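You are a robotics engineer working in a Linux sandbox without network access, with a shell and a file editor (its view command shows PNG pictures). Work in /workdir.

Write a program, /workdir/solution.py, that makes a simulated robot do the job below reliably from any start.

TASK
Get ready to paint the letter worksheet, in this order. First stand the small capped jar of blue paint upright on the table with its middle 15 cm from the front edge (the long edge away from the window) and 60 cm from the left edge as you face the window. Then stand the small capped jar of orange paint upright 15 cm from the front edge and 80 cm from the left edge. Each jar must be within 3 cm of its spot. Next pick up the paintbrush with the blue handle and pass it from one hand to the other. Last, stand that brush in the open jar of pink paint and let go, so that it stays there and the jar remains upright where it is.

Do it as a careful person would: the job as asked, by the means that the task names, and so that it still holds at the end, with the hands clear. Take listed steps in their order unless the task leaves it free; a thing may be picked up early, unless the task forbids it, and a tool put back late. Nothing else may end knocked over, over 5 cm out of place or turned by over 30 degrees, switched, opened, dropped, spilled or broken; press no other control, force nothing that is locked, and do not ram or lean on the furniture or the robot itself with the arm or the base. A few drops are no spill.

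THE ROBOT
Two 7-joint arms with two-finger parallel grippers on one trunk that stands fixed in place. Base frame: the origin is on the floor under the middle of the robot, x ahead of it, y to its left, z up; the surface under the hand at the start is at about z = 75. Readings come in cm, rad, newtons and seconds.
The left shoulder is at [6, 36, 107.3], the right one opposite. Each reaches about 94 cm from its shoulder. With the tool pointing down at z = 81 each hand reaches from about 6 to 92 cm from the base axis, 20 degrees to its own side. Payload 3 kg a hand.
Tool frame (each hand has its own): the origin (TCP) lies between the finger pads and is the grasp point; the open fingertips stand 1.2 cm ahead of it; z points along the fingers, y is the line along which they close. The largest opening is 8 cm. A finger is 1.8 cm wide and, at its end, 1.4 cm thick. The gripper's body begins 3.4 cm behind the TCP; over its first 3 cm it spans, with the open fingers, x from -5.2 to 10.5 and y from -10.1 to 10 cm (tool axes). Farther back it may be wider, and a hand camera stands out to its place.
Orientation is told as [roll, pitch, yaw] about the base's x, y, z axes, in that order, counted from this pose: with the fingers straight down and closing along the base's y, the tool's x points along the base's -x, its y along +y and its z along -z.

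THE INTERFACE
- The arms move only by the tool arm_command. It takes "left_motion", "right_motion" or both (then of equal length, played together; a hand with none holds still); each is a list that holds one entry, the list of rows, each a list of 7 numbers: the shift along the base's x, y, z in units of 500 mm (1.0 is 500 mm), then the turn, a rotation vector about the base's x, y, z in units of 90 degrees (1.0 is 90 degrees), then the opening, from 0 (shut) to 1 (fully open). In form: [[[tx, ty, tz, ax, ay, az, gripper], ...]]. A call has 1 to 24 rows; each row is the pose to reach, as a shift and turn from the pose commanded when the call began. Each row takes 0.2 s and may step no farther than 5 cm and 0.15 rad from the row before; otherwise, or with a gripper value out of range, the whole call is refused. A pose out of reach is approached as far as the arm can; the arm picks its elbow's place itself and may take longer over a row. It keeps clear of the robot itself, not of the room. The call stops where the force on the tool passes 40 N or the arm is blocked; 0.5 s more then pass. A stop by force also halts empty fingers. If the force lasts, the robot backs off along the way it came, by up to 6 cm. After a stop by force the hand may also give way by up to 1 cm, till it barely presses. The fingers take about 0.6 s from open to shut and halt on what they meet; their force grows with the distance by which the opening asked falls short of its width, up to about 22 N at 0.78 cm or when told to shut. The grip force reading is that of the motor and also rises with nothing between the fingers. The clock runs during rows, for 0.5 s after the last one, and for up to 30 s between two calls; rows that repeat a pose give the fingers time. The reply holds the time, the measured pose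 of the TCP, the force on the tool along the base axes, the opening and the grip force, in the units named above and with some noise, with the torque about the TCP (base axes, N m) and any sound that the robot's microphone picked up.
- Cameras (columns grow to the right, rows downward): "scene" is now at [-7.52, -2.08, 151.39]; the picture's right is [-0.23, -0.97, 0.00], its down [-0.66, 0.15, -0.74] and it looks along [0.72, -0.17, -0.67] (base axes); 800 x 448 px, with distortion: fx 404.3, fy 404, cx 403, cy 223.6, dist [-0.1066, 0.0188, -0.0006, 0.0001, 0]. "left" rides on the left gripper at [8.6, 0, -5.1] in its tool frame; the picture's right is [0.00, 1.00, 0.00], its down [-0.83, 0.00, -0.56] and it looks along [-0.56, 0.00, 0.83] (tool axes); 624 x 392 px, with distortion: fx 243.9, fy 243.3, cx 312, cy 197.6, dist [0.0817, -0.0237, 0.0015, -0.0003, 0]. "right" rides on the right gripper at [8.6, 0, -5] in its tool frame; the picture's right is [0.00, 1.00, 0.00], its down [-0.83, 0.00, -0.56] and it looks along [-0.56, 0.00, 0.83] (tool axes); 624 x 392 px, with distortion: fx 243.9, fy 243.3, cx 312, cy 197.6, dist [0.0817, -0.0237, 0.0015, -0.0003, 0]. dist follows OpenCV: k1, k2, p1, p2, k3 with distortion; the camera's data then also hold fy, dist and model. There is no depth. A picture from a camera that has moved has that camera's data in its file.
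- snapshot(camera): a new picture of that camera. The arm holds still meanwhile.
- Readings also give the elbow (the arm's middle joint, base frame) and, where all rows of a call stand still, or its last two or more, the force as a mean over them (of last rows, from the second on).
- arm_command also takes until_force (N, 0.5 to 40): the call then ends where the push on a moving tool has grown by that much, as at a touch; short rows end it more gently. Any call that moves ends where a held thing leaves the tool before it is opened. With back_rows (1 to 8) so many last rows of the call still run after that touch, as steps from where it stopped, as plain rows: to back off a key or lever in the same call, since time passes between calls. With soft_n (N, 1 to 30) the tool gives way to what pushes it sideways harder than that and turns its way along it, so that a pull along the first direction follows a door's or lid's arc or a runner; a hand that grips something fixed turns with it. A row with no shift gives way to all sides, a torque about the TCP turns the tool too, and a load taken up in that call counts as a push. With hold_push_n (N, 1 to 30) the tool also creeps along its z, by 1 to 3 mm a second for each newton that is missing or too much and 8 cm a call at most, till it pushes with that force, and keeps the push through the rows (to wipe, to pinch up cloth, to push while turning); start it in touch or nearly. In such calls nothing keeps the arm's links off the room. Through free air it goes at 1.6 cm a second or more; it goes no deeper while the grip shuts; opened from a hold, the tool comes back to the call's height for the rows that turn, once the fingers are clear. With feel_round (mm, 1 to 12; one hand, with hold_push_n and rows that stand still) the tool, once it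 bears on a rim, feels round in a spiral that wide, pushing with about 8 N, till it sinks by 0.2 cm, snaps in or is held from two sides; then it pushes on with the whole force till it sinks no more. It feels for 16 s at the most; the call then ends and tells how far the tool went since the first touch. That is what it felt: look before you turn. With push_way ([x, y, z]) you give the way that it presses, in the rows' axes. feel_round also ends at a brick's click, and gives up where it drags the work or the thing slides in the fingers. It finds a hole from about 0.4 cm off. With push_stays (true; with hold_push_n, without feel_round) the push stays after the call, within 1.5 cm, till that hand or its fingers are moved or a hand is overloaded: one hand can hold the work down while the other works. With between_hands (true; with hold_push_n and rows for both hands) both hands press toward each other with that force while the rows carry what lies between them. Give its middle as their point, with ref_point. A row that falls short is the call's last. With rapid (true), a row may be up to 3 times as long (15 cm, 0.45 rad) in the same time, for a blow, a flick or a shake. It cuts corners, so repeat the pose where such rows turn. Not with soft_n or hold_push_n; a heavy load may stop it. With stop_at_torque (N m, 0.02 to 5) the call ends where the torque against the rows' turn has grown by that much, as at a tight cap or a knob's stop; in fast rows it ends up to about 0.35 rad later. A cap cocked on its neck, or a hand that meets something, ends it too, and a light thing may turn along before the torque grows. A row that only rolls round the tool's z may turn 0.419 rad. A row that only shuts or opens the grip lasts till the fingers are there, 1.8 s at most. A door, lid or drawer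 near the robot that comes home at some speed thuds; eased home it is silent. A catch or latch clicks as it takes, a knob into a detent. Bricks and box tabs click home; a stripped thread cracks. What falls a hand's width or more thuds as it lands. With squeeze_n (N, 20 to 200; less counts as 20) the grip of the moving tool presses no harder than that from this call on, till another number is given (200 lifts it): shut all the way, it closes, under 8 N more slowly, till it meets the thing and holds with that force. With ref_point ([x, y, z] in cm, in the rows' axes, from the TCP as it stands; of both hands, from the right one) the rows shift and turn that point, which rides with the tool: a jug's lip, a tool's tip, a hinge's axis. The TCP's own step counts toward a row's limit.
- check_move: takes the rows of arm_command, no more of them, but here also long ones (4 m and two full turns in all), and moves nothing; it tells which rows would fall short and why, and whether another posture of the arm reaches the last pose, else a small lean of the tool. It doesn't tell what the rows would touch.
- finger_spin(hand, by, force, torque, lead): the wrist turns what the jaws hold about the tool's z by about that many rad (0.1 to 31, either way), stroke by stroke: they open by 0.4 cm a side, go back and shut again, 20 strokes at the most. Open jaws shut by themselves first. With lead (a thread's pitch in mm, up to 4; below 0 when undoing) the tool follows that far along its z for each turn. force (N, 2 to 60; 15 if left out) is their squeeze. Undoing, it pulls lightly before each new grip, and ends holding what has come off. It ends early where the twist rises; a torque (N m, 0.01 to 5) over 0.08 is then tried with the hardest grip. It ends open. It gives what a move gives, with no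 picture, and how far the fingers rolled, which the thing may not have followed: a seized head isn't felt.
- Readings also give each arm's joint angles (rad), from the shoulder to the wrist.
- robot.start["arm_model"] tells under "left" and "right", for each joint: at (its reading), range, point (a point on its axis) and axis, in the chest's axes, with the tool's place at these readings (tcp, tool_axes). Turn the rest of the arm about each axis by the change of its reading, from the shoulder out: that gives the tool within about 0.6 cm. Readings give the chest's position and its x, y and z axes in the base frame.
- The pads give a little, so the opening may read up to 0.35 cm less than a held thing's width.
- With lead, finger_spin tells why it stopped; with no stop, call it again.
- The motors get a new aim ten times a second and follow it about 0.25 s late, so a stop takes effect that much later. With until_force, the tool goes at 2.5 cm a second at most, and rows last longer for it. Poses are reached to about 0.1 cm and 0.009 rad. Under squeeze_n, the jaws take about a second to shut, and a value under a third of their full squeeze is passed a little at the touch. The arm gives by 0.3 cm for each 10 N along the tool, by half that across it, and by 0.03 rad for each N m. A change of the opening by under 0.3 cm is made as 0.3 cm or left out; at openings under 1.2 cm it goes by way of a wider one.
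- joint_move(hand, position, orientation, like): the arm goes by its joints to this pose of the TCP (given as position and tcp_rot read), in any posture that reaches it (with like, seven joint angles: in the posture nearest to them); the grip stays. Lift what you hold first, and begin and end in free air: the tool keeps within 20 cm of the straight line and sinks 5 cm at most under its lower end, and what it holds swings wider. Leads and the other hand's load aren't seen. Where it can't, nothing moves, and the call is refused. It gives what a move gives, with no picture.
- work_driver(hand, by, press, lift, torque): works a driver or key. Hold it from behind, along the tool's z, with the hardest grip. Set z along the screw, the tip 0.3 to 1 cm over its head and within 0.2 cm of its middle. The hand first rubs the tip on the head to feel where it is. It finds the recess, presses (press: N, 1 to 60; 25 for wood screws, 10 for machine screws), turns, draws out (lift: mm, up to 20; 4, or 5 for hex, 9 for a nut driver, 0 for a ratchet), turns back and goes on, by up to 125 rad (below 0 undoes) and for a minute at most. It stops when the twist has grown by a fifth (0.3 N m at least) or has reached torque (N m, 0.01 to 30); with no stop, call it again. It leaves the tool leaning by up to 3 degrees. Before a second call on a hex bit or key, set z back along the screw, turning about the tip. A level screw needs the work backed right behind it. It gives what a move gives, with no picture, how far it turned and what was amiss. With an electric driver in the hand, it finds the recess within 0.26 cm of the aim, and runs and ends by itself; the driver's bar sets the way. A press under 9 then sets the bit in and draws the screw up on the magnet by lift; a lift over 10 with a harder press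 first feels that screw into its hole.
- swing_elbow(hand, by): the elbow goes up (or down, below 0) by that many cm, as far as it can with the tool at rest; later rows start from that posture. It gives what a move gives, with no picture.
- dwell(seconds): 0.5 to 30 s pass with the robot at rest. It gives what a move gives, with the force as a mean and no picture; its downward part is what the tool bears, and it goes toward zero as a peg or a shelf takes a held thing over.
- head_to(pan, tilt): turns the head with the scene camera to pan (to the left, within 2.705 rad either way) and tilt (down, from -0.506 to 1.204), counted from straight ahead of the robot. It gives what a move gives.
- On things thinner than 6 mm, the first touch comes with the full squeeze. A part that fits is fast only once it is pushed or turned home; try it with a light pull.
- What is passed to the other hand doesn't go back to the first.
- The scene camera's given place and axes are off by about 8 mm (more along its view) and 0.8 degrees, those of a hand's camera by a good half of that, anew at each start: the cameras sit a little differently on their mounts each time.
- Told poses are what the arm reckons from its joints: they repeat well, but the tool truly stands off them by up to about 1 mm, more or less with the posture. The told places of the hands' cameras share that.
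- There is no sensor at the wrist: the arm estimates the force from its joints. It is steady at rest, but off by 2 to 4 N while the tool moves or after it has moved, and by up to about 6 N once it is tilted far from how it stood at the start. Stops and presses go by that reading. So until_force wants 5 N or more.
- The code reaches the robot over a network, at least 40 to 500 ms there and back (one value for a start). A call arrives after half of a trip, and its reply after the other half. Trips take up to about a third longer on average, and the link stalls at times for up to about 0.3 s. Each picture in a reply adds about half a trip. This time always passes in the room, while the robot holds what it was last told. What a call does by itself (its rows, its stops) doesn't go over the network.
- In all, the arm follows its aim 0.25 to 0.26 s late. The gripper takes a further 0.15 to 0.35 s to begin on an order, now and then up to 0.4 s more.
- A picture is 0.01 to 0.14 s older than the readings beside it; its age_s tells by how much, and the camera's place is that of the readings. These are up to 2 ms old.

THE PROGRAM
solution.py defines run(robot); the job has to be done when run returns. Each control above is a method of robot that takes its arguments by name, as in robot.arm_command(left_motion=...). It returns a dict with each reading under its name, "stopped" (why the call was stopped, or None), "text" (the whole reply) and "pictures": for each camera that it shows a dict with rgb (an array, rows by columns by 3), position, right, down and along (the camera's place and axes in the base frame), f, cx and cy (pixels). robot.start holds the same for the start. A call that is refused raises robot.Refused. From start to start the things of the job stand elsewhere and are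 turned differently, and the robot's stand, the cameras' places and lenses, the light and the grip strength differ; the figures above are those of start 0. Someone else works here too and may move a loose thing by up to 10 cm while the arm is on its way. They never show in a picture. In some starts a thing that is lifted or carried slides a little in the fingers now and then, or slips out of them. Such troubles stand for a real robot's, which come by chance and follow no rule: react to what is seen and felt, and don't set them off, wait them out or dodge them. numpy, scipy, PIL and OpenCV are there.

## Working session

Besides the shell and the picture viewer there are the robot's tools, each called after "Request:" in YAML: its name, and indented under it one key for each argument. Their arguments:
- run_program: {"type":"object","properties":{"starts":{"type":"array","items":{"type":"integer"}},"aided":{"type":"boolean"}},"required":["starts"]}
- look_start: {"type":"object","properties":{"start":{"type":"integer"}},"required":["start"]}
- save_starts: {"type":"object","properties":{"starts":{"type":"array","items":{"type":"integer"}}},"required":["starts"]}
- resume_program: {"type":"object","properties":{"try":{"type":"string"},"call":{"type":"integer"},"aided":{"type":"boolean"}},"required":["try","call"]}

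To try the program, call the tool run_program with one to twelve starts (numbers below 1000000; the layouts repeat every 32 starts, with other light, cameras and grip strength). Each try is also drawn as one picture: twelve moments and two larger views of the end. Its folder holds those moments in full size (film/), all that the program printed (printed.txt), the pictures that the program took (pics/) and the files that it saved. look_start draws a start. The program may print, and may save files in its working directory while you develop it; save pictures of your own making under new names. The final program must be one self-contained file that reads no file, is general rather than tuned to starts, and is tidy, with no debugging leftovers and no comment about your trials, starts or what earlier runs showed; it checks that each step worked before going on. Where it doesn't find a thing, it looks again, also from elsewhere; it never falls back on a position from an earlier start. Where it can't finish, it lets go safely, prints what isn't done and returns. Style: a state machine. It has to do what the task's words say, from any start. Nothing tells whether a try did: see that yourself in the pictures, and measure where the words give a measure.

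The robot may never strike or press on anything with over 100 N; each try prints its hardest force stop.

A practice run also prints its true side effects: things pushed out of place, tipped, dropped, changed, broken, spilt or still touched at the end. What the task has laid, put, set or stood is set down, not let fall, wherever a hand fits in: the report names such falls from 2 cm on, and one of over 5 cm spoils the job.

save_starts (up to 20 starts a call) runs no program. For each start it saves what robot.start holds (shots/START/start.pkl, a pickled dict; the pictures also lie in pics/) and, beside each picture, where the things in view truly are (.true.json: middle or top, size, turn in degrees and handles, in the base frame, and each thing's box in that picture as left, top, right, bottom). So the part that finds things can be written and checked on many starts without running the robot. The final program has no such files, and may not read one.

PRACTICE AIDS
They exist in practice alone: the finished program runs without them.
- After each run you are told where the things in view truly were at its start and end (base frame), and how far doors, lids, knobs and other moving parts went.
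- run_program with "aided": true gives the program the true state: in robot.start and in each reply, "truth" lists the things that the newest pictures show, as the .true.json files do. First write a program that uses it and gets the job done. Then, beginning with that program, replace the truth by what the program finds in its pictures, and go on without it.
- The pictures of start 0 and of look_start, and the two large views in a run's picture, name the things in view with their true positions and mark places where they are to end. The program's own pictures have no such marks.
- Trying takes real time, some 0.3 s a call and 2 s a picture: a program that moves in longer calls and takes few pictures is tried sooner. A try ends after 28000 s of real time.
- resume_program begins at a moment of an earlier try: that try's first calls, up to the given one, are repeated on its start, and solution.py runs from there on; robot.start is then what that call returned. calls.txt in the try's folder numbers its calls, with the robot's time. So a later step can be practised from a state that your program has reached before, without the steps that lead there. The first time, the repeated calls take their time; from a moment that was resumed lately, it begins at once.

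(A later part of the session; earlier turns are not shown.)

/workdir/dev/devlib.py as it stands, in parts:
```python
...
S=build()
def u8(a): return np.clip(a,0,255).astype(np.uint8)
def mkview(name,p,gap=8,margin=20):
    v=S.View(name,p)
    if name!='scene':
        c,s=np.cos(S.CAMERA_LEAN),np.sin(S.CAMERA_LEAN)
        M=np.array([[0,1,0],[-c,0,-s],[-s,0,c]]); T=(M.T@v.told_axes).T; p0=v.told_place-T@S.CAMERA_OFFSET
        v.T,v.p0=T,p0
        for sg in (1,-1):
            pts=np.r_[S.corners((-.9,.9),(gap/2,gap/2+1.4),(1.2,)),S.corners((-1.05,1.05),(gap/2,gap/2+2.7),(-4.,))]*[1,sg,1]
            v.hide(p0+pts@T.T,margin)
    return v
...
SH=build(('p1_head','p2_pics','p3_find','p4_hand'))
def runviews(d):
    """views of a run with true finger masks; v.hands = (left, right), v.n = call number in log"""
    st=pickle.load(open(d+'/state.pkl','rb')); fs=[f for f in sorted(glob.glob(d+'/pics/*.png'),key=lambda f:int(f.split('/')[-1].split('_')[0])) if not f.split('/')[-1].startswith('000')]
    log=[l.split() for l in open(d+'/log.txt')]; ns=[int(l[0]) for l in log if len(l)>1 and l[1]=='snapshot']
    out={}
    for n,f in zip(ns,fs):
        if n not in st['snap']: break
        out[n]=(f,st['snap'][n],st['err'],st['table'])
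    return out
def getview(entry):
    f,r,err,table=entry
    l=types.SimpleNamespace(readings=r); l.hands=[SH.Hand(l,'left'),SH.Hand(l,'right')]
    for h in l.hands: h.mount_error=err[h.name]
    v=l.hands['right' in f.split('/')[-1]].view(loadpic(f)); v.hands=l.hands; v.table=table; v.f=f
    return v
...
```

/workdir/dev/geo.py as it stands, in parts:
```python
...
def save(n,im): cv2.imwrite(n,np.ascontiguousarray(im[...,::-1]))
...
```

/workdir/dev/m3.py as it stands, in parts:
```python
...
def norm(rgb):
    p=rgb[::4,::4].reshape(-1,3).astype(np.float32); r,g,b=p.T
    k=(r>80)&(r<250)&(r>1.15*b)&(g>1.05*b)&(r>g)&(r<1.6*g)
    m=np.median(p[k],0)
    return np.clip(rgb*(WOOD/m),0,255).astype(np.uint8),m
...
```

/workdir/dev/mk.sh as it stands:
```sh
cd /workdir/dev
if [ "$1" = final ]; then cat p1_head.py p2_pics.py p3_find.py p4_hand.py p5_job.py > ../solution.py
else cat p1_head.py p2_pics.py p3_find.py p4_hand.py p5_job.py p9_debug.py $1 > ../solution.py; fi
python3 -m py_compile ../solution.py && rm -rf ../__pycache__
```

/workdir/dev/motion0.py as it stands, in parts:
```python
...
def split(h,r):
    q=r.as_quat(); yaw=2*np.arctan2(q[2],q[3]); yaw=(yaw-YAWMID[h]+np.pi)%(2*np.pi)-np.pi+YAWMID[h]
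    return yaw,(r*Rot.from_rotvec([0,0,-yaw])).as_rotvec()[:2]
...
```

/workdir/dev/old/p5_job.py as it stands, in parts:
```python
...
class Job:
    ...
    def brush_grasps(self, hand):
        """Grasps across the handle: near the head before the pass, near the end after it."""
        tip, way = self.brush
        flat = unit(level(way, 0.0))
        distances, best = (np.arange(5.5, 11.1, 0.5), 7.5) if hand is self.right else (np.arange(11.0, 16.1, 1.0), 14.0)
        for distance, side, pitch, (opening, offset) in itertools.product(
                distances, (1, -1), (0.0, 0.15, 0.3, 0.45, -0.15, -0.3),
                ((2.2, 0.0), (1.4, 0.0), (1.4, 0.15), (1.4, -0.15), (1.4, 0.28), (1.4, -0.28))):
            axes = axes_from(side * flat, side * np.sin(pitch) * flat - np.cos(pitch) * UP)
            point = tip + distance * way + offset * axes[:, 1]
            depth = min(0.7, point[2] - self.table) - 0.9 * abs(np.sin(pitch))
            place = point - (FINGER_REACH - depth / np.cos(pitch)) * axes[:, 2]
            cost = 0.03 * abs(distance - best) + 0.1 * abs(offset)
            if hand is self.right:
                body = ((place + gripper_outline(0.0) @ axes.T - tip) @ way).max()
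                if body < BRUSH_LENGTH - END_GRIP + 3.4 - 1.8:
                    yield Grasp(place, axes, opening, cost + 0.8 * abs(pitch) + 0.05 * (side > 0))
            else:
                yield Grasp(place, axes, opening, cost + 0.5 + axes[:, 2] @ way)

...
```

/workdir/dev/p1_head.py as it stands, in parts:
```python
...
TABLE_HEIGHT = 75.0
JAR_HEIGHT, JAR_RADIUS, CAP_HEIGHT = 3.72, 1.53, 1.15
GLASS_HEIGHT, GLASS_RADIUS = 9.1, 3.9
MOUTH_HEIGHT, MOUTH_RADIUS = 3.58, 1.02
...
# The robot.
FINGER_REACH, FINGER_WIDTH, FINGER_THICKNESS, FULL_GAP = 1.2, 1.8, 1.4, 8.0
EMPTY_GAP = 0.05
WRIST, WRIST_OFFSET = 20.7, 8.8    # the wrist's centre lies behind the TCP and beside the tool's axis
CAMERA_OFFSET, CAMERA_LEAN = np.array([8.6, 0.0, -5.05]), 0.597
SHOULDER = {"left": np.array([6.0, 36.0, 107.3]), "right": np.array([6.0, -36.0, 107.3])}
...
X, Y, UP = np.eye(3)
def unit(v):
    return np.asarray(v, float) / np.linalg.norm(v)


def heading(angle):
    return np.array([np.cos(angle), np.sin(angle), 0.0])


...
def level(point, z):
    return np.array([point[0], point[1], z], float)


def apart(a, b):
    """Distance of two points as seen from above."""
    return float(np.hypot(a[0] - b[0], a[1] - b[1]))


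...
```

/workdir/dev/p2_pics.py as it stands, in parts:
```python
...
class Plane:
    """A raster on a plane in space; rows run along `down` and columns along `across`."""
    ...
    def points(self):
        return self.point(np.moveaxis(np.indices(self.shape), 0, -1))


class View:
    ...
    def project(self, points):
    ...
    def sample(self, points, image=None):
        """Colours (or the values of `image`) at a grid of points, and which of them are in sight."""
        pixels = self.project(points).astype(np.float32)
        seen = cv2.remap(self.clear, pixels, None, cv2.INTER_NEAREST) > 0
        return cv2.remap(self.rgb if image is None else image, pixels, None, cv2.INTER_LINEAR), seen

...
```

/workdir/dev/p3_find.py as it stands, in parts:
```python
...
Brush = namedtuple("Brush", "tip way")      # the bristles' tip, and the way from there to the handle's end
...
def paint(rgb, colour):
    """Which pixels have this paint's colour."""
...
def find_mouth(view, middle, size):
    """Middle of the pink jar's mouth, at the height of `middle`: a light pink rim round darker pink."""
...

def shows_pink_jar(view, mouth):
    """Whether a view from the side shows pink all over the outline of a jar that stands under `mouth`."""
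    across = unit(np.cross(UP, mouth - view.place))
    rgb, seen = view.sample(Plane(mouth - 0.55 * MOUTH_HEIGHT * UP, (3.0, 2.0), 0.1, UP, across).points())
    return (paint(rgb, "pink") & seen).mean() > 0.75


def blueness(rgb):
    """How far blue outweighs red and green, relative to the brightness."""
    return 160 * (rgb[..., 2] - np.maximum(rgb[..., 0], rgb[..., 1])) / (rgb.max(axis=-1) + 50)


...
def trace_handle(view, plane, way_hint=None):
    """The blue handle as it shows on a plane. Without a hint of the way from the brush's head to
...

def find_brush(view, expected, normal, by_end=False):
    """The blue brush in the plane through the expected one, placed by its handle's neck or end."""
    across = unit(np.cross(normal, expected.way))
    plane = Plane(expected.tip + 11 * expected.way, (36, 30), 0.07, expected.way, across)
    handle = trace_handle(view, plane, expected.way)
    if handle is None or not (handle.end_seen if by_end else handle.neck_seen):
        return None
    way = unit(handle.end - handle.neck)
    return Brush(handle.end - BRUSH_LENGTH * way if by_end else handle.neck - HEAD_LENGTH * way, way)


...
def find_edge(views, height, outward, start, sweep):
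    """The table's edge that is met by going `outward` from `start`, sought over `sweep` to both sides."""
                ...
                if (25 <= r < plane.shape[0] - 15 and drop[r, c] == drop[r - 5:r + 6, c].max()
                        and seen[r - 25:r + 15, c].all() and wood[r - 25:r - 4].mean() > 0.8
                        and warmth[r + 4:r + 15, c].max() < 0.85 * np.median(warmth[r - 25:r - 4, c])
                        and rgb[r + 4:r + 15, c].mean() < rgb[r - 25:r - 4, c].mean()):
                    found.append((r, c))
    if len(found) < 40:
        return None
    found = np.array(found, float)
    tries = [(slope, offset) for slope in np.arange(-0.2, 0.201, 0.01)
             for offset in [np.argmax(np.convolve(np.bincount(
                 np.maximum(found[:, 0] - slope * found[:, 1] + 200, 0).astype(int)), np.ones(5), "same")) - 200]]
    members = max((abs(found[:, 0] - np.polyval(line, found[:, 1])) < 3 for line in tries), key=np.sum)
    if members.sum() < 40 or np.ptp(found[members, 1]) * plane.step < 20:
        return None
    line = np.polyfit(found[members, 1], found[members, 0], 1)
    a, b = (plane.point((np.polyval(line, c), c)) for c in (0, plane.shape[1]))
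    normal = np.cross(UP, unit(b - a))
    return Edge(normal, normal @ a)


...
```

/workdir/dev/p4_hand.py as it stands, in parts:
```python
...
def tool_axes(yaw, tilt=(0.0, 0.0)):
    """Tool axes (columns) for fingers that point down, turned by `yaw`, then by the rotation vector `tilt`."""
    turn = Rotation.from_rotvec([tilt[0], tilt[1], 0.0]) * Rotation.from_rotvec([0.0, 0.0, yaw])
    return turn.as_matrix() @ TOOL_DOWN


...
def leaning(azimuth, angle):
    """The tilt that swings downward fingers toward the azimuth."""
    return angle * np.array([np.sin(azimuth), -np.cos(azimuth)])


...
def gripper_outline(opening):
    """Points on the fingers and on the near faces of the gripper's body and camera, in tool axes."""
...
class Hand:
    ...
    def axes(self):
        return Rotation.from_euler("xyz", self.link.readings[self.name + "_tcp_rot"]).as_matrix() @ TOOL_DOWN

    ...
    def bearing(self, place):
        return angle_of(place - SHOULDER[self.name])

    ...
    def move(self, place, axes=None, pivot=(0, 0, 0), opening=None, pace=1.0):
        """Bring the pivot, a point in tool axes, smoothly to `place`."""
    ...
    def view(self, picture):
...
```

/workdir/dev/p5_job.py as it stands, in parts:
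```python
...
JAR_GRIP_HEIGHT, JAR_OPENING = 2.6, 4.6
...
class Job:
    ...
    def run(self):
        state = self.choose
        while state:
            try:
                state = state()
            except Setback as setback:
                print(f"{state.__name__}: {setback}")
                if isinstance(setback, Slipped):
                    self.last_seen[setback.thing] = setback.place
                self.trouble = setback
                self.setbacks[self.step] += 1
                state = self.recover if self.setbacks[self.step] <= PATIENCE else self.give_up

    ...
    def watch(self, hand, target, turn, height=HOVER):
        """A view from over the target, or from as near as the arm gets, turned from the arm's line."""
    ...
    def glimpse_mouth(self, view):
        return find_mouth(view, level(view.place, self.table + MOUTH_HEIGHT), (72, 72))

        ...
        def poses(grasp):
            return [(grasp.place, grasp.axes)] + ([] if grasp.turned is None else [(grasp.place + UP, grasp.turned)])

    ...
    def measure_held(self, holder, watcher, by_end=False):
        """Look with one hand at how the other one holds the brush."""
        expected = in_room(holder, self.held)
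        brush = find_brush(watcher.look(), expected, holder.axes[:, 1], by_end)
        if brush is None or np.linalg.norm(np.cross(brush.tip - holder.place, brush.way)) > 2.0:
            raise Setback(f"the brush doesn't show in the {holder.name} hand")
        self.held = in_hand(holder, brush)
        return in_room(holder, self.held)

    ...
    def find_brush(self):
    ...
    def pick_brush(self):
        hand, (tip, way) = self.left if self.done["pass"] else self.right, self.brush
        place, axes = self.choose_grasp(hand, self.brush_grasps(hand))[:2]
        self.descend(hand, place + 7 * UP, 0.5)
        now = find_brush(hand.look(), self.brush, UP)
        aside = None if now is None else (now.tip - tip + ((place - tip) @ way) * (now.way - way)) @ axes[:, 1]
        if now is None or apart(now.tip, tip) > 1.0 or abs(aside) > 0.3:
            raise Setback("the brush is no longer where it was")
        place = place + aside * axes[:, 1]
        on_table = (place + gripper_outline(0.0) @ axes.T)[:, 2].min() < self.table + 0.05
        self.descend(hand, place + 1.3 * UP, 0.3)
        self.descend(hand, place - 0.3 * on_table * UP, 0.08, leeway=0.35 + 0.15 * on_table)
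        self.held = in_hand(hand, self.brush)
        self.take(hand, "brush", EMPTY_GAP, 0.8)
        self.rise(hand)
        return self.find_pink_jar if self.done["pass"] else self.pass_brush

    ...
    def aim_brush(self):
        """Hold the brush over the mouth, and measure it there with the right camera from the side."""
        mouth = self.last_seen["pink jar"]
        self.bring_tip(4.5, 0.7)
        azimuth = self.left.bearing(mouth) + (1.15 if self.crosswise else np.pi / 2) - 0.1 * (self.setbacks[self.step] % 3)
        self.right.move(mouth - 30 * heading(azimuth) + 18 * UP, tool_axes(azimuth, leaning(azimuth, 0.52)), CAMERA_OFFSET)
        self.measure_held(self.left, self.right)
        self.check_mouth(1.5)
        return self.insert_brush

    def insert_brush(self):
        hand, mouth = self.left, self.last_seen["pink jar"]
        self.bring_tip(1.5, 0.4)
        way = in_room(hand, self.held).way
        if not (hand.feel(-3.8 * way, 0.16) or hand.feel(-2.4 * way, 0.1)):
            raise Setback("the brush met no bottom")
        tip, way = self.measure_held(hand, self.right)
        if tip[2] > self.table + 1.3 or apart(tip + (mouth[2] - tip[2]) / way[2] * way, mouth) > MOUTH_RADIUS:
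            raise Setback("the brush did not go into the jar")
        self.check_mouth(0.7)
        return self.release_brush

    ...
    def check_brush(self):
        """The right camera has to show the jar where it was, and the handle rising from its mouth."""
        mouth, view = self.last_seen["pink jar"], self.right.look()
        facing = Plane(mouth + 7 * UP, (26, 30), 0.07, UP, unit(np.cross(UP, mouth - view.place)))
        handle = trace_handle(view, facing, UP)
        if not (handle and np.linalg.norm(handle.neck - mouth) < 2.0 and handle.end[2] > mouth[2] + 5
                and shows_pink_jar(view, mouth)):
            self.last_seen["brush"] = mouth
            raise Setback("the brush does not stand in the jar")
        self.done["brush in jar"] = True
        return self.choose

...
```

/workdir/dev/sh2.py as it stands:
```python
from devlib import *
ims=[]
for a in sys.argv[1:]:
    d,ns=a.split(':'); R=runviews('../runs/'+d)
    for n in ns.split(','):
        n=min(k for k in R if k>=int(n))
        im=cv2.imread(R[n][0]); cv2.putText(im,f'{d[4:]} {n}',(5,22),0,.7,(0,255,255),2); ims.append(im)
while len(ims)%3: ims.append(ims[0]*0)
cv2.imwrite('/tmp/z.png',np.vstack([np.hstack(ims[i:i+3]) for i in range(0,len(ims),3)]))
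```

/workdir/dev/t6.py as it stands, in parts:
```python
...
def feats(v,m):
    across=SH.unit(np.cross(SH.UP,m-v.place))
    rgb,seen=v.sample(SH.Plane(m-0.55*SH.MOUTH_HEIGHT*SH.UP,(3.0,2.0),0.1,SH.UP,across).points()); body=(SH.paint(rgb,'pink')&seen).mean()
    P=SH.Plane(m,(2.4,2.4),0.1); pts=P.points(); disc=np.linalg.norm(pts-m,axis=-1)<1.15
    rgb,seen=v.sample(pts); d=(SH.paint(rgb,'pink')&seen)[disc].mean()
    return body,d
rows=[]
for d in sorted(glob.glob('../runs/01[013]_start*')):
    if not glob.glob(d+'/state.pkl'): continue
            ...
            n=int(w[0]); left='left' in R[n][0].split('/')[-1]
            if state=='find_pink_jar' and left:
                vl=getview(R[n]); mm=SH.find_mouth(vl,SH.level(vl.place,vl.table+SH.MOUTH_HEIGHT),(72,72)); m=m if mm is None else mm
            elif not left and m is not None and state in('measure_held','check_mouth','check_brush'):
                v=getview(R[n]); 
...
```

```bash
cd /workdir/dev; grep -n -A3 "measure_held" ../runs/013_start9/log.txt | grep Brush; cat > t7.py <<'E'
from devlib import *
ims=[]
R=runviews('../runs/013_start9'); m=np.array([74.08,13.7,78.53])
for n in (158,163,199,204):
    v=getview(R[min(k for k in R if k>=n)]); c=v.project(m[None])[0]; k=4.5
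    M=np.array([[k,0,220-k*c[0]],[0,k,150-k*c[1]]]); ims.append(cv2.warpAffine(u8(v.rgb),M,(440,1100),flags=cv2.INTER_CUBIC))
save('/tmp/z.png',np.hstack(ims))
E
python3 t7.py
```

```text
145-Brush(tip=array([ 9.7 , -0.  ,  0.81]), way=array([-1.  , -0.  ,  0.02]))
149-Brush(tip=array([ 9.64, -0.  ,  0.83]), way=array([-1.  , -0.  ,  0.01]))
157-Brush(tip=array([-0.12,  0.  , 16.27]), way=array([ 0.01, -0.  , -1.  ]))
190-Brush(tip=array([-12.11,   0.  ,   1.12]), way=array([ 1., -0., -0.]))
208-Brush(tip=array([-12.14,  -0.  ,   1.1 ]), way=array([ 1.,  0., -0.]))
226-Brush(tip=array([-12.13,  -0.  ,   1.21]), way=array([ 1.,  0., -0.]))
235-Brush(tip=array([-10.94,   0.  ,   1.17]), way=array([ 1., -0.,  0.]))
250-Brush(tip=array([-12.11,   0.  ,   1.15]), way=array([ 1., -0.,  0.]))
269-Brush(tip=array([-12.09,   0.  ,   1.12]), way=array([ 1., -0., -0.]))
288-Brush(tip=array([-12.12,   0.  ,   1.16]), way=array([ 1.,  0., -0.]))
297-Brush(tip=array([-11.78,   0.  ,   1.14]), way=array([ 1., -0.,  0.]))
```

View /tmp/z.png

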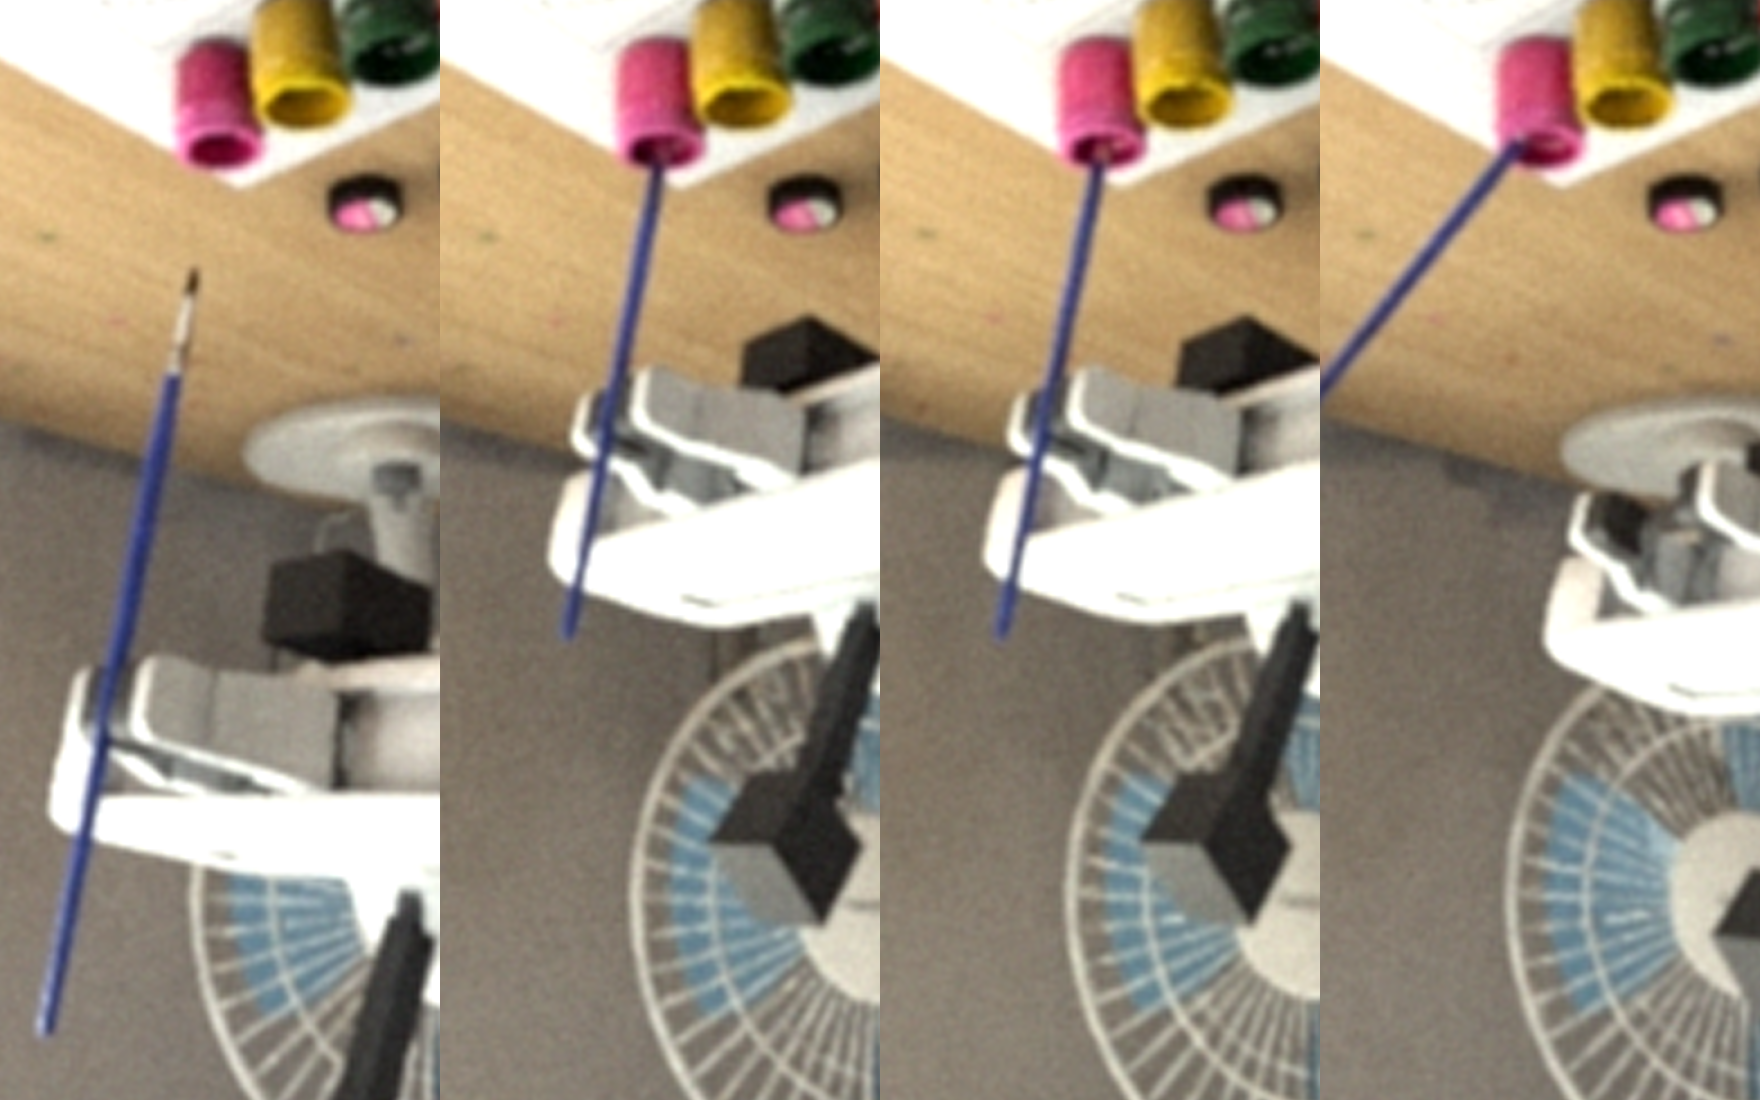

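```bash
cd /workdir/dev; cat > t8.py <<'E'
from devlib import *
out=[];cb=[]
for d in sorted(glob.glob('../runs/01[013]_start*')):
    if not glob.glob(d+'/state.pkl'): continue
    R=runviews(d); state=None; m=None; outer=None; last=None
    for l in open(d+'/log.txt'):
        w=l.split()
        if w[0]=='>>':
            state=w[1]
            if state not in('measure_held','check_mouth'): outer=state
        elif len(w)>1 and w[1]=='snapshot' and int(w[0]) in R:
            n=int(w[0]); left='left' in R[n][0].split('/')[-1]; last=n
            if state=='find_pink_jar' and left:
                vl=getview(R[n]); mm=SH.find_mouth(vl,SH.level(vl.place,vl.table+SH.MOUTH_HEIGHT),(72,72)); m=m if mm is None else mm
            if state=='check_brush':
                v=getview(R[n]); facing=SH.Plane(m+7*SH.UP,(26,30),0.07,SH.UP,SH.unit(np.cross(SH.UP,m-v.place))); h=SH.trace_handle(v,facing,SH.UP)
                o=v.place-m
                cb.append((np.linalg.norm(h.neck-m),h.end[2]-m[2],np.linalg.norm(o)/o[2]))
                if 'start26' in d: print('26',cb[-1],m,v.place)
        elif l.startswith('Brush(tip') and outer=='insert_brush':
            b=eval(l.replace('array','np.array'),{'np':np,'Brush':SH.Brush}); v=getview(R[last]); H=v.hands[0]
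            tip=H.place+H.axes@b.tip; way=H.axes@b.way
            out.append((tip[2]-v.table,SH.apart(tip+(m[2]-tip[2])/way[2]*way,m)))
print(np.sort(np.array(out),axis=0).T); print(np.sort(np.array(cb),axis=0).T)
E
python3 t8.py; python3 sh2.py 011_start26:94,99,104
```

```text
26 (np.float64(1.1202249956361177), np.float64(12.128999080121673), np.float64(2.0237195456414403)) [79.04 18.6  78.56] [ 71.58 -11.67  96.28]
[[0.29 0.33 0.33 0.33 0.35 0.36 0.36 0.36 0.37 0.37 0.38 0.39 0.42 0.43 0.43 0.44 0.46 0.46 0.47 0.47 0.49 0.53 0.53 0.54 0.58 0.59 0.84 1.26 1.67]
 [0.   0.01 0.04 0.04 0.04 0.06 0.06 0.06 0.08 0.08 0.08 0.09 0.1  0.11 0.11 0.11 0.13 0.14 0.16 0.18 0.2  0.2  0.21 0.21 0.22 0.22 0.23 0.24 0.3 ]]
[[ 0.67  0.75  0.76  0.79  0.8   0.8   0.82  0.83  0.84  0.85  0.92  0.93  0.93  0.97  0.98  0.98  0.99  0.99  1.01  1.03  1.04  1.1   1.1   1.12  1.19  1.24  1.36]
 [10.49 11.06 11.17 11.2  11.21 11.28 11.3  12.01 12.1  12.13 12.15 12.19 12.2  12.25 12.28 12.31 12.34 12.35 12.41 12.42 12.43 12.43 12.44 12.44 12.45 12.47 12.53]
 [ 1.91  1.91  1.92  1.92  1.92  1.93  1.93  1.93  1.93  1.93  1.94  1.95  1.95  1.95  1.95  1.96  1.96  1.96  1.97  1.97  1.97  1.98  1.98  1.99  2.    2.01  2.02]]
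```

View /tmp/z.png

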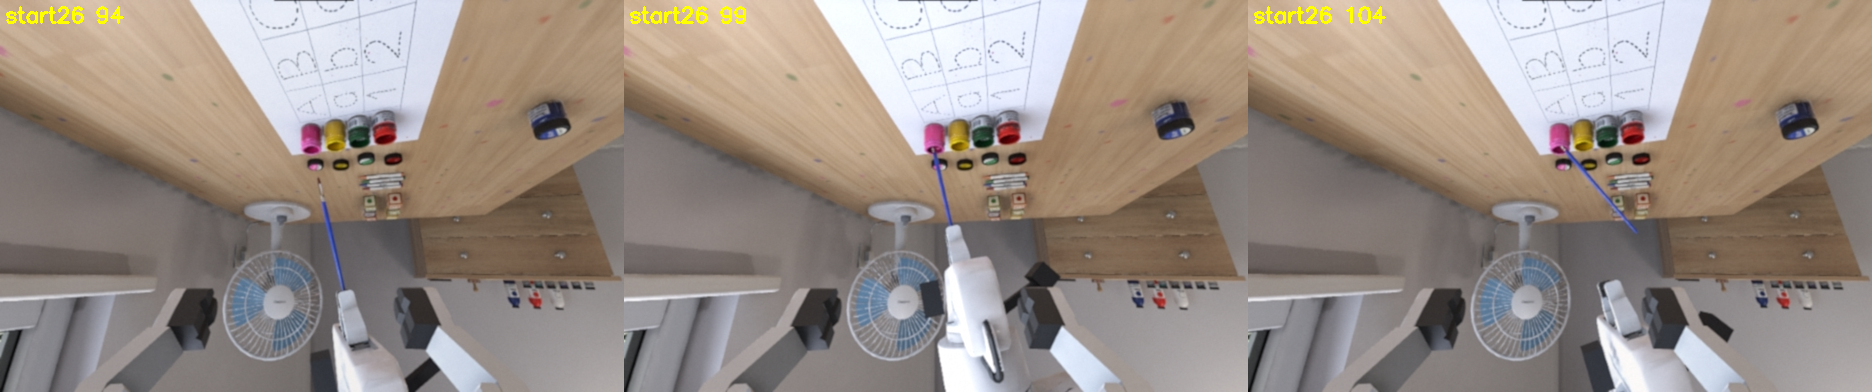

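```bash
cd /workdir/dev; python3 - <<'E'
s=open('p3_find.py').read()
old=s[s.index('def shows_pink_jar'):s.index('def blueness')]
new='''def shows_pink_jar(view, mouth):
    """Whether a view from the side shows pink over `mouth` and over the side of a jar that stands under it."""
    def pink_share(plane):
        rgb, seen = view.sample(plane.points())
        return (paint(rgb, "pink") & seen).mean()
    side = Plane(mouth - 0.55 * MOUTH_HEIGHT * UP, (3.0, 2.0), 0.1, UP, unit(np.cross(UP, mouth - view.place)))
    return pink_share(Plane(mouth, (1.9, 1.9), 0.1)) > 0.68 and pink_share(side) > 0.45


'''
open('p3_find.py','w').write(s.replace(old,new))
s=open('p5_job.py').read()
s=s.replace('if tip[2] > self.table + 1.3 or apart(','if tip[2] > self.table + 2.3 or apart(')
s=s.replace('np.linalg.norm(handle.neck - mouth) < 2.0','np.linalg.norm(handle.neck - mouth) < 2.5')
open('p5_job.py','w').write(s)
s=open('t6.py').read()
s=s.replace("rgb,seen=v.sample(pts); d=(SH.paint(rgb,'pink')&seen)[disc].mean()","rgb,seen=v.sample(SH.Plane(m,(1.9,1.9),0.1).points()); d=(SH.paint(rgb,'pink')&seen).mean()")
open('t6.py','w').write(s)
E
python3 t6.py > /tmp/t6.txt; python3 - <<'E'
import re,numpy as np
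bd=[]
for l in open('/tmp/t6.txt'):
    g=re.findall(r'\[([^\]]*)\]',l)
    bd.append([float(x) for x in g[0].split()])
print(np.sort(np.array(bd),axis=0)[:6].T)
import glob
for d in sorted(glob.glob('/workdir/runs/0*/log.txt')):
    t=open(d).read()
    m=re.search(r"\{'blue jar'.*?\}",t)
    if not m or '/013' in d or '/012' in d: continue
    try: ls=eval(m.group(0).replace('array','np.array'))
    except Exception as e: print(d,'?'); continue
    jars=[np.array(eval(x)) for x in re.findall(r'Jar\(middle=array\((\[[^\]]*\])',t)]
    o=[]
    for k in('blue jar','orange jar'):
        if k in ls and jars: o.append(round(min(np.hypot(*(j-ls[k])[:2]) for j in jars),1))
    br=re.findall(r'>> find_brush.*?Brush\(tip=array\((\[[^\]]*\])\), way=array\((\[[^\]]*\])',t,re.S)
    if br and 'brush' in ls: o.append(round(np.hypot(*(np.array(eval(br[0][0]))+8.65*np.array(eval(br[0][1]))-ls['brush'])[:2]),1))
    print(d.split('/')[3],*o,[l[3:60] for l in t.split('\n') if l.startswith('!!') and 'lost' not in l][:2],end='\n')
E
```

```text
[[0.58 0.58 0.6  0.6  0.6  0.61]
 [0.79 0.82 0.84 0.84 0.84 0.86]]
008_start18 0.1 []
009_start0 0.5 ['pick_brush the fingers met something on the way down', 'pick_brush the fingers met something on the way down']
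009_start1 0.1 []
009_start10 0.1 ["measure_held the brush doesn't show in the right hand", "pass_brush the brush doesn't show in the right hand"]
009_start11 4.5 ['pick_brush the fingers met something on the way down', 'pick_brush the fingers met something on the way down']
009_start2 0.1 []
009_start3 ['find_jar the blue jar is not to be found', 'find_jar the blue jar is not to be found']
009_start4 5.0 ["measure_held the brush doesn't show in the right hand", "pass_brush the brush doesn't show in the right hand"]
009_start5 0.1 ['set_down_jar the left hand was stopped: stopped in row 1 ']
009_start6 0.1 []
009_start7 3.9 []
009_start8 1.7 []
009_start9 0.6 []
010_start0 0.1 0.1 0.4 []
010_start11 0.1 0.1 4.5 []
010_start12 0.1 0.1 0.1 []
010_start13 0.1 0.1 0.4 []
010_start14 0.2 0.1 0.1 []
010_start15 0.1 0.1 0.1 []
010_start16 0.1 0.1 0.1 []
010_start17 0.1 0.1 0.1 []
010_start3 0.1 0.1 0.4 []
010_start4 0.1 0.1 5.0 []
011_start19 0.1 0.1 1.8 []
011_start20 0.1 0.0 0.1 ["measure_held the brush doesn't show in the right hand", "pass_brush the brush doesn't show in the right hand"]
011_start22 0.1 0.2 0.0 []
011_start23 0.1 0.1 0.1 []
011_start24 0.1 5.6 ['find_jar the blue jar is not to be found', 'find_jar the blue jar is not to be found']
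011_start25 0.1 0.1 0.0 []
011_start26 0.1 0.1 1.2 []
011_start27 0.2 0.2 0.1 []
011_start29 0.1 0.1 0.1 []
011_start30 0.1 0.1 0.0 []
011_start31 0.1 0.1 0.5 []
011_start53 0.1 0.1 0.1 []
```

```bash
cd /workdir/dev; cp p*.py old/; sh mk.sh final; awk 'length>120{print FILENAME":"FNR": "length": "$0}' p1_head.py p2_pics.py p3_find.py p4_hand.py p5_job.py; python3 - <<'E'
import ast,re,collections
src=open('/workdir/solution.py').read(); t=ast.parse(src)
names=collections.Counter(re.findall(r'[A-Za-z_][A-Za-z_0-9]*',src))
defs=set()
for n in ast.walk(t):
    if isinstance(n,(ast.FunctionDef,ast.ClassDef)): defs.add(n.name)
    if isinstance(n,ast.Name) and isinstance(n.ctx,ast.Store): defs.add(n.id)
    if isinstance(n,ast.Attribute) and isinstance(n.ctx,ast.Store): defs.add(n.attr)
print([d for d in defs if names[d]<2])
E
python3 -m pyflakes ../solution.py 2>&1 | head; python3 -m pycodestyle --max-line-length=120 ../solution.py 2>&1 | head
```

```text
p5_job.py:148: 124:             room = min(self.obstacles.room(place + gripper_outline(grasp.opening) @ axes.T) for place, axes in poses(grasp))
p5_job.py:206: 121:         edges = [find_edge(self.views, self.table, -X, (48, 10), 45), find_edge(self.views, self.table, Y, (55, 58), 25)]
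p5_job.py:262: 125:         for side, (x, opening) in itertools.product((1, -1), ((axis, JAR_OPENING), (np.cross(UP, axis), JAR_OPENING + 0.7))):
p5_job.py:326: 121:         distances, best = (np.arange(5.5, 11.1, 0.5), 7.5) if hand is self.right else (np.arange(10.0, 16.1, 0.75), 12.5)
p5_job.py:397: 125:             beside = level(target, 0.0) - 4.0 * self.crosswise * heading(hand.bearing(level(target, 0.0)) + turn + np.pi / 2)
p5_job.py:445: 123:         azimuth = self.left.bearing(mouth) + (1.15 if self.crosswise else np.pi / 2) - 0.1 * (self.setbacks[self.step] % 3)
p5_job.py:446: 123:         self.right.move(mouth - 30 * heading(azimuth) + 18 * UP, tool_axes(azimuth, leaning(azimuth, 0.52)), CAMERA_OFFSET)
p5_job.py:489: 126:             views = (self.watch(self.left, target, turn, 22.0) for target, turn in ((middle, 0.0), (spot, -0.7), (spot, 0.9)))
['CAP_HEIGHT', 'FINGER_WIDTH', 'CAMERA_LEAN']
python3.13: No module named pyflakes
python3.13: No module named pycodestyle
```

```bash
cd /workdir/dev; python3 - <<'E'
def edit(f,*pairs):
    s=open(f).read()
    for a,b in pairs:
        assert s.count(a)>=1,(f,a)
        s=s.replace(a,b)
    open(f,'w').write(s)
edit('p1_head.py',
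 ('JAR_HEIGHT, JAR_RADIUS, CAP_HEIGHT = 3.72, 1.53, 1.15','JAR_HEIGHT, JAR_RADIUS = 3.72, 1.53'),
 ('FINGER_REACH, FINGER_WIDTH, FINGER_THICKNESS, FULL_GAP = 1.2, 1.8, 1.4, 8.0','FINGER_REACH, FINGER_THICKNESS, FULL_GAP = 1.2, 1.4, 8.0'),
 ('CAMERA_OFFSET, CAMERA_LEAN = np.array([8.6, 0.0, -5.05]), 0.597','CAMERA_OFFSET = np.array([8.6, 0.0, -5.05])'))
edit('devlib.py',('np.cos(S.CAMERA_LEAN),np.sin(S.CAMERA_LEAN)','np.cos(.597),np.sin(.597)'))
edit('p3_find.py',('def find_brush(view,','def find_brush_near(view,'),
 ('''    tries = [(slope, offset) for slope in np.arange(-0.2, 0.201, 0.01)
             for offset in [np.argmax(np.convolve(np.bincount(
                 np.maximum(found[:, 0] - slope * found[:, 1] + 200, 0).astype(int)), np.ones(5), "same")) - 200]]
    members = max((abs(found[:, 0] - np.polyval(line, found[:, 1])) < 3 for line in tries), key=np.sum)
''','''
    def on_best_line(slope):
        offsets = np.maximum(found[:, 0] - slope * found[:, 1] + 200, 0)
        return abs(offsets - np.convolve(np.bincount(offsets.astype(int)), np.ones(5), "same").argmax()) < 3

    members = max(map(on_best_line, np.arange(-0.2, 0.201, 0.01)), key=np.sum)
'''))
edit('p5_job.py',
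 ('find_brush(watcher','find_brush_near(watcher'),('now = find_brush(hand','now = find_brush_near(hand'),
 ('''            room = min(self.obstacles.room(place + gripper_outline(grasp.opening) @ axes.T) for place, axes in poses(grasp))
''','''            outline = gripper_outline(grasp.opening)
            room = min(self.obstacles.room(place + outline @ axes.T) for place, axes in poses(grasp))
'''),
 ('''45), find_edge(self.views''','''45),
                 find_edge(self.views'''),
 ('''        for side, (x, opening) in itertools.product((1, -1), ((axis, JAR_OPENING), (np.cross(UP, axis), JAR_OPENING + 0.7))):
''','''        by_sides, by_ends = (axis, JAR_OPENING), (np.cross(UP, axis), JAR_OPENING + 0.7)
        for side, (x, opening) in itertools.product((1, -1), (by_sides, by_ends)):
'''),
 ('''        distances, best = (np.arange(5.5, 11.1, 0.5), 7.5) if hand is self.right else (np.arange(10.0, 16.1, 0.75), 12.5)
''','''        if hand is self.right:
            distances, best = np.arange(5.5, 11.1, 0.5), 7.5
        else:
            distances, best = np.arange(10.0, 16.1, 0.75), 12.5
'''),
 ('''            beside = level(target, 0.0) - 4.0 * self.crosswise * heading(hand.bearing(level(target, 0.0)) + turn + np.pi / 2)
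            return self.glimpse_mouth(self.watch(hand, beside, turn, height))
''','''            target = level(target, 0.0)
            if self.crosswise:
                target -= 4.0 * heading(hand.bearing(target) + turn + np.pi / 2)
            return self.glimpse_mouth(self.watch(hand, target, turn, height))
'''),
 ('''        azimuth = self.left.bearing(mouth) + (1.15 if self.crosswise else np.pi / 2) - 0.1 * (self.setbacks[self.step] % 3)
        self.right.move(mouth - 30 * heading(azimuth) + 18 * UP, tool_axes(azimuth, leaning(azimuth, 0.52)), CAMERA_OFFSET)
''','''        azimuth = self.left.bearing(mouth) + (1.15 if self.crosswise else np.pi / 2)
        azimuth -= 0.1 * (self.setbacks[self.step] % 3)
        lookout = mouth - 30 * heading(azimuth) + 18 * UP
        self.right.move(lookout, tool_axes(azimuth, leaning(azimuth, 0.52)), CAMERA_OFFSET)
'''),
 ('''            views = (self.watch(self.left, target, turn, 22.0) for target, turn in ((middle, 0.0), (spot, -0.7), (spot, 0.9)))
''','''            looks = ((middle, 0.0), (spot, -0.7), (spot, 0.9))
            views = (self.watch(self.left, target, turn, 22.0) for target, turn in looks)
'''),
 ('''            except Setback as setback:
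                print(f"{state.__name__}: {setback}")''','''            except (Setback, ValueError) as setback:    # a fit that breaks down raises ValueError
                print(f"{state.__name__}: {setback}")'''),
)
E
sh mk.sh; cat > t9.py <<'E'
from devlib import *
import importlib
old=types.ModuleType('O'); exec(''.join(open(f'old/{p}.py').read() for p in ('p1_head','p2_pics','p3_find')),old.__dict__)
for d in ('011_start26','011_start19','010_start3'):
    R=runviews('../runs/'+d); V=[getview(R[k]) for k in sorted(R)[:9]]
    for M in (old,SH): print(M.find_edge(V,V[0].table,-M.X,(48,10),45),M.find_edge(V,V[0].table,M.Y,(55,58),25))
E
python3 t9.py
```

```text
Edge(normal=array([ 1.,  0., -0.]), offset=np.float64(34.24498980817723)) Edge(normal=array([-0., -1.,  0.]), offset=np.float64(-81.80414737586338))
Edge(normal=array([ 1.,  0., -0.]), offset=np.float64(34.24498980817723)) Edge(normal=array([-0., -1.,  0.]), offset=np.float64(-81.80414737586338))
Edge(normal=array([ 1.  , -0.01,  0.  ]), offset=np.float64(29.069013000100206)) Edge(normal=array([-0., -1.,  0.]), offset=np.float64(-77.0375375022869))
Edge(normal=array([ 1.  , -0.01,  0.  ]), offset=np.float64(29.069013000100206)) Edge(normal=array([-0., -1.,  0.]), offset=np.float64(-77.0375375022869))
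Edge(normal=array([ 1., -0.,  0.]), offset=np.float64(34.09418590411381)) Edge(normal=array([-0., -1.,  0.]), offset=np.float64(-77.01350305953227))
Edge(normal=array([ 1., -0.,  0.]), offset=np.float64(34.09418590411381)) Edge(normal=array([-0., -1.,  0.]), offset=np.float64(-77.01350305953227))
```

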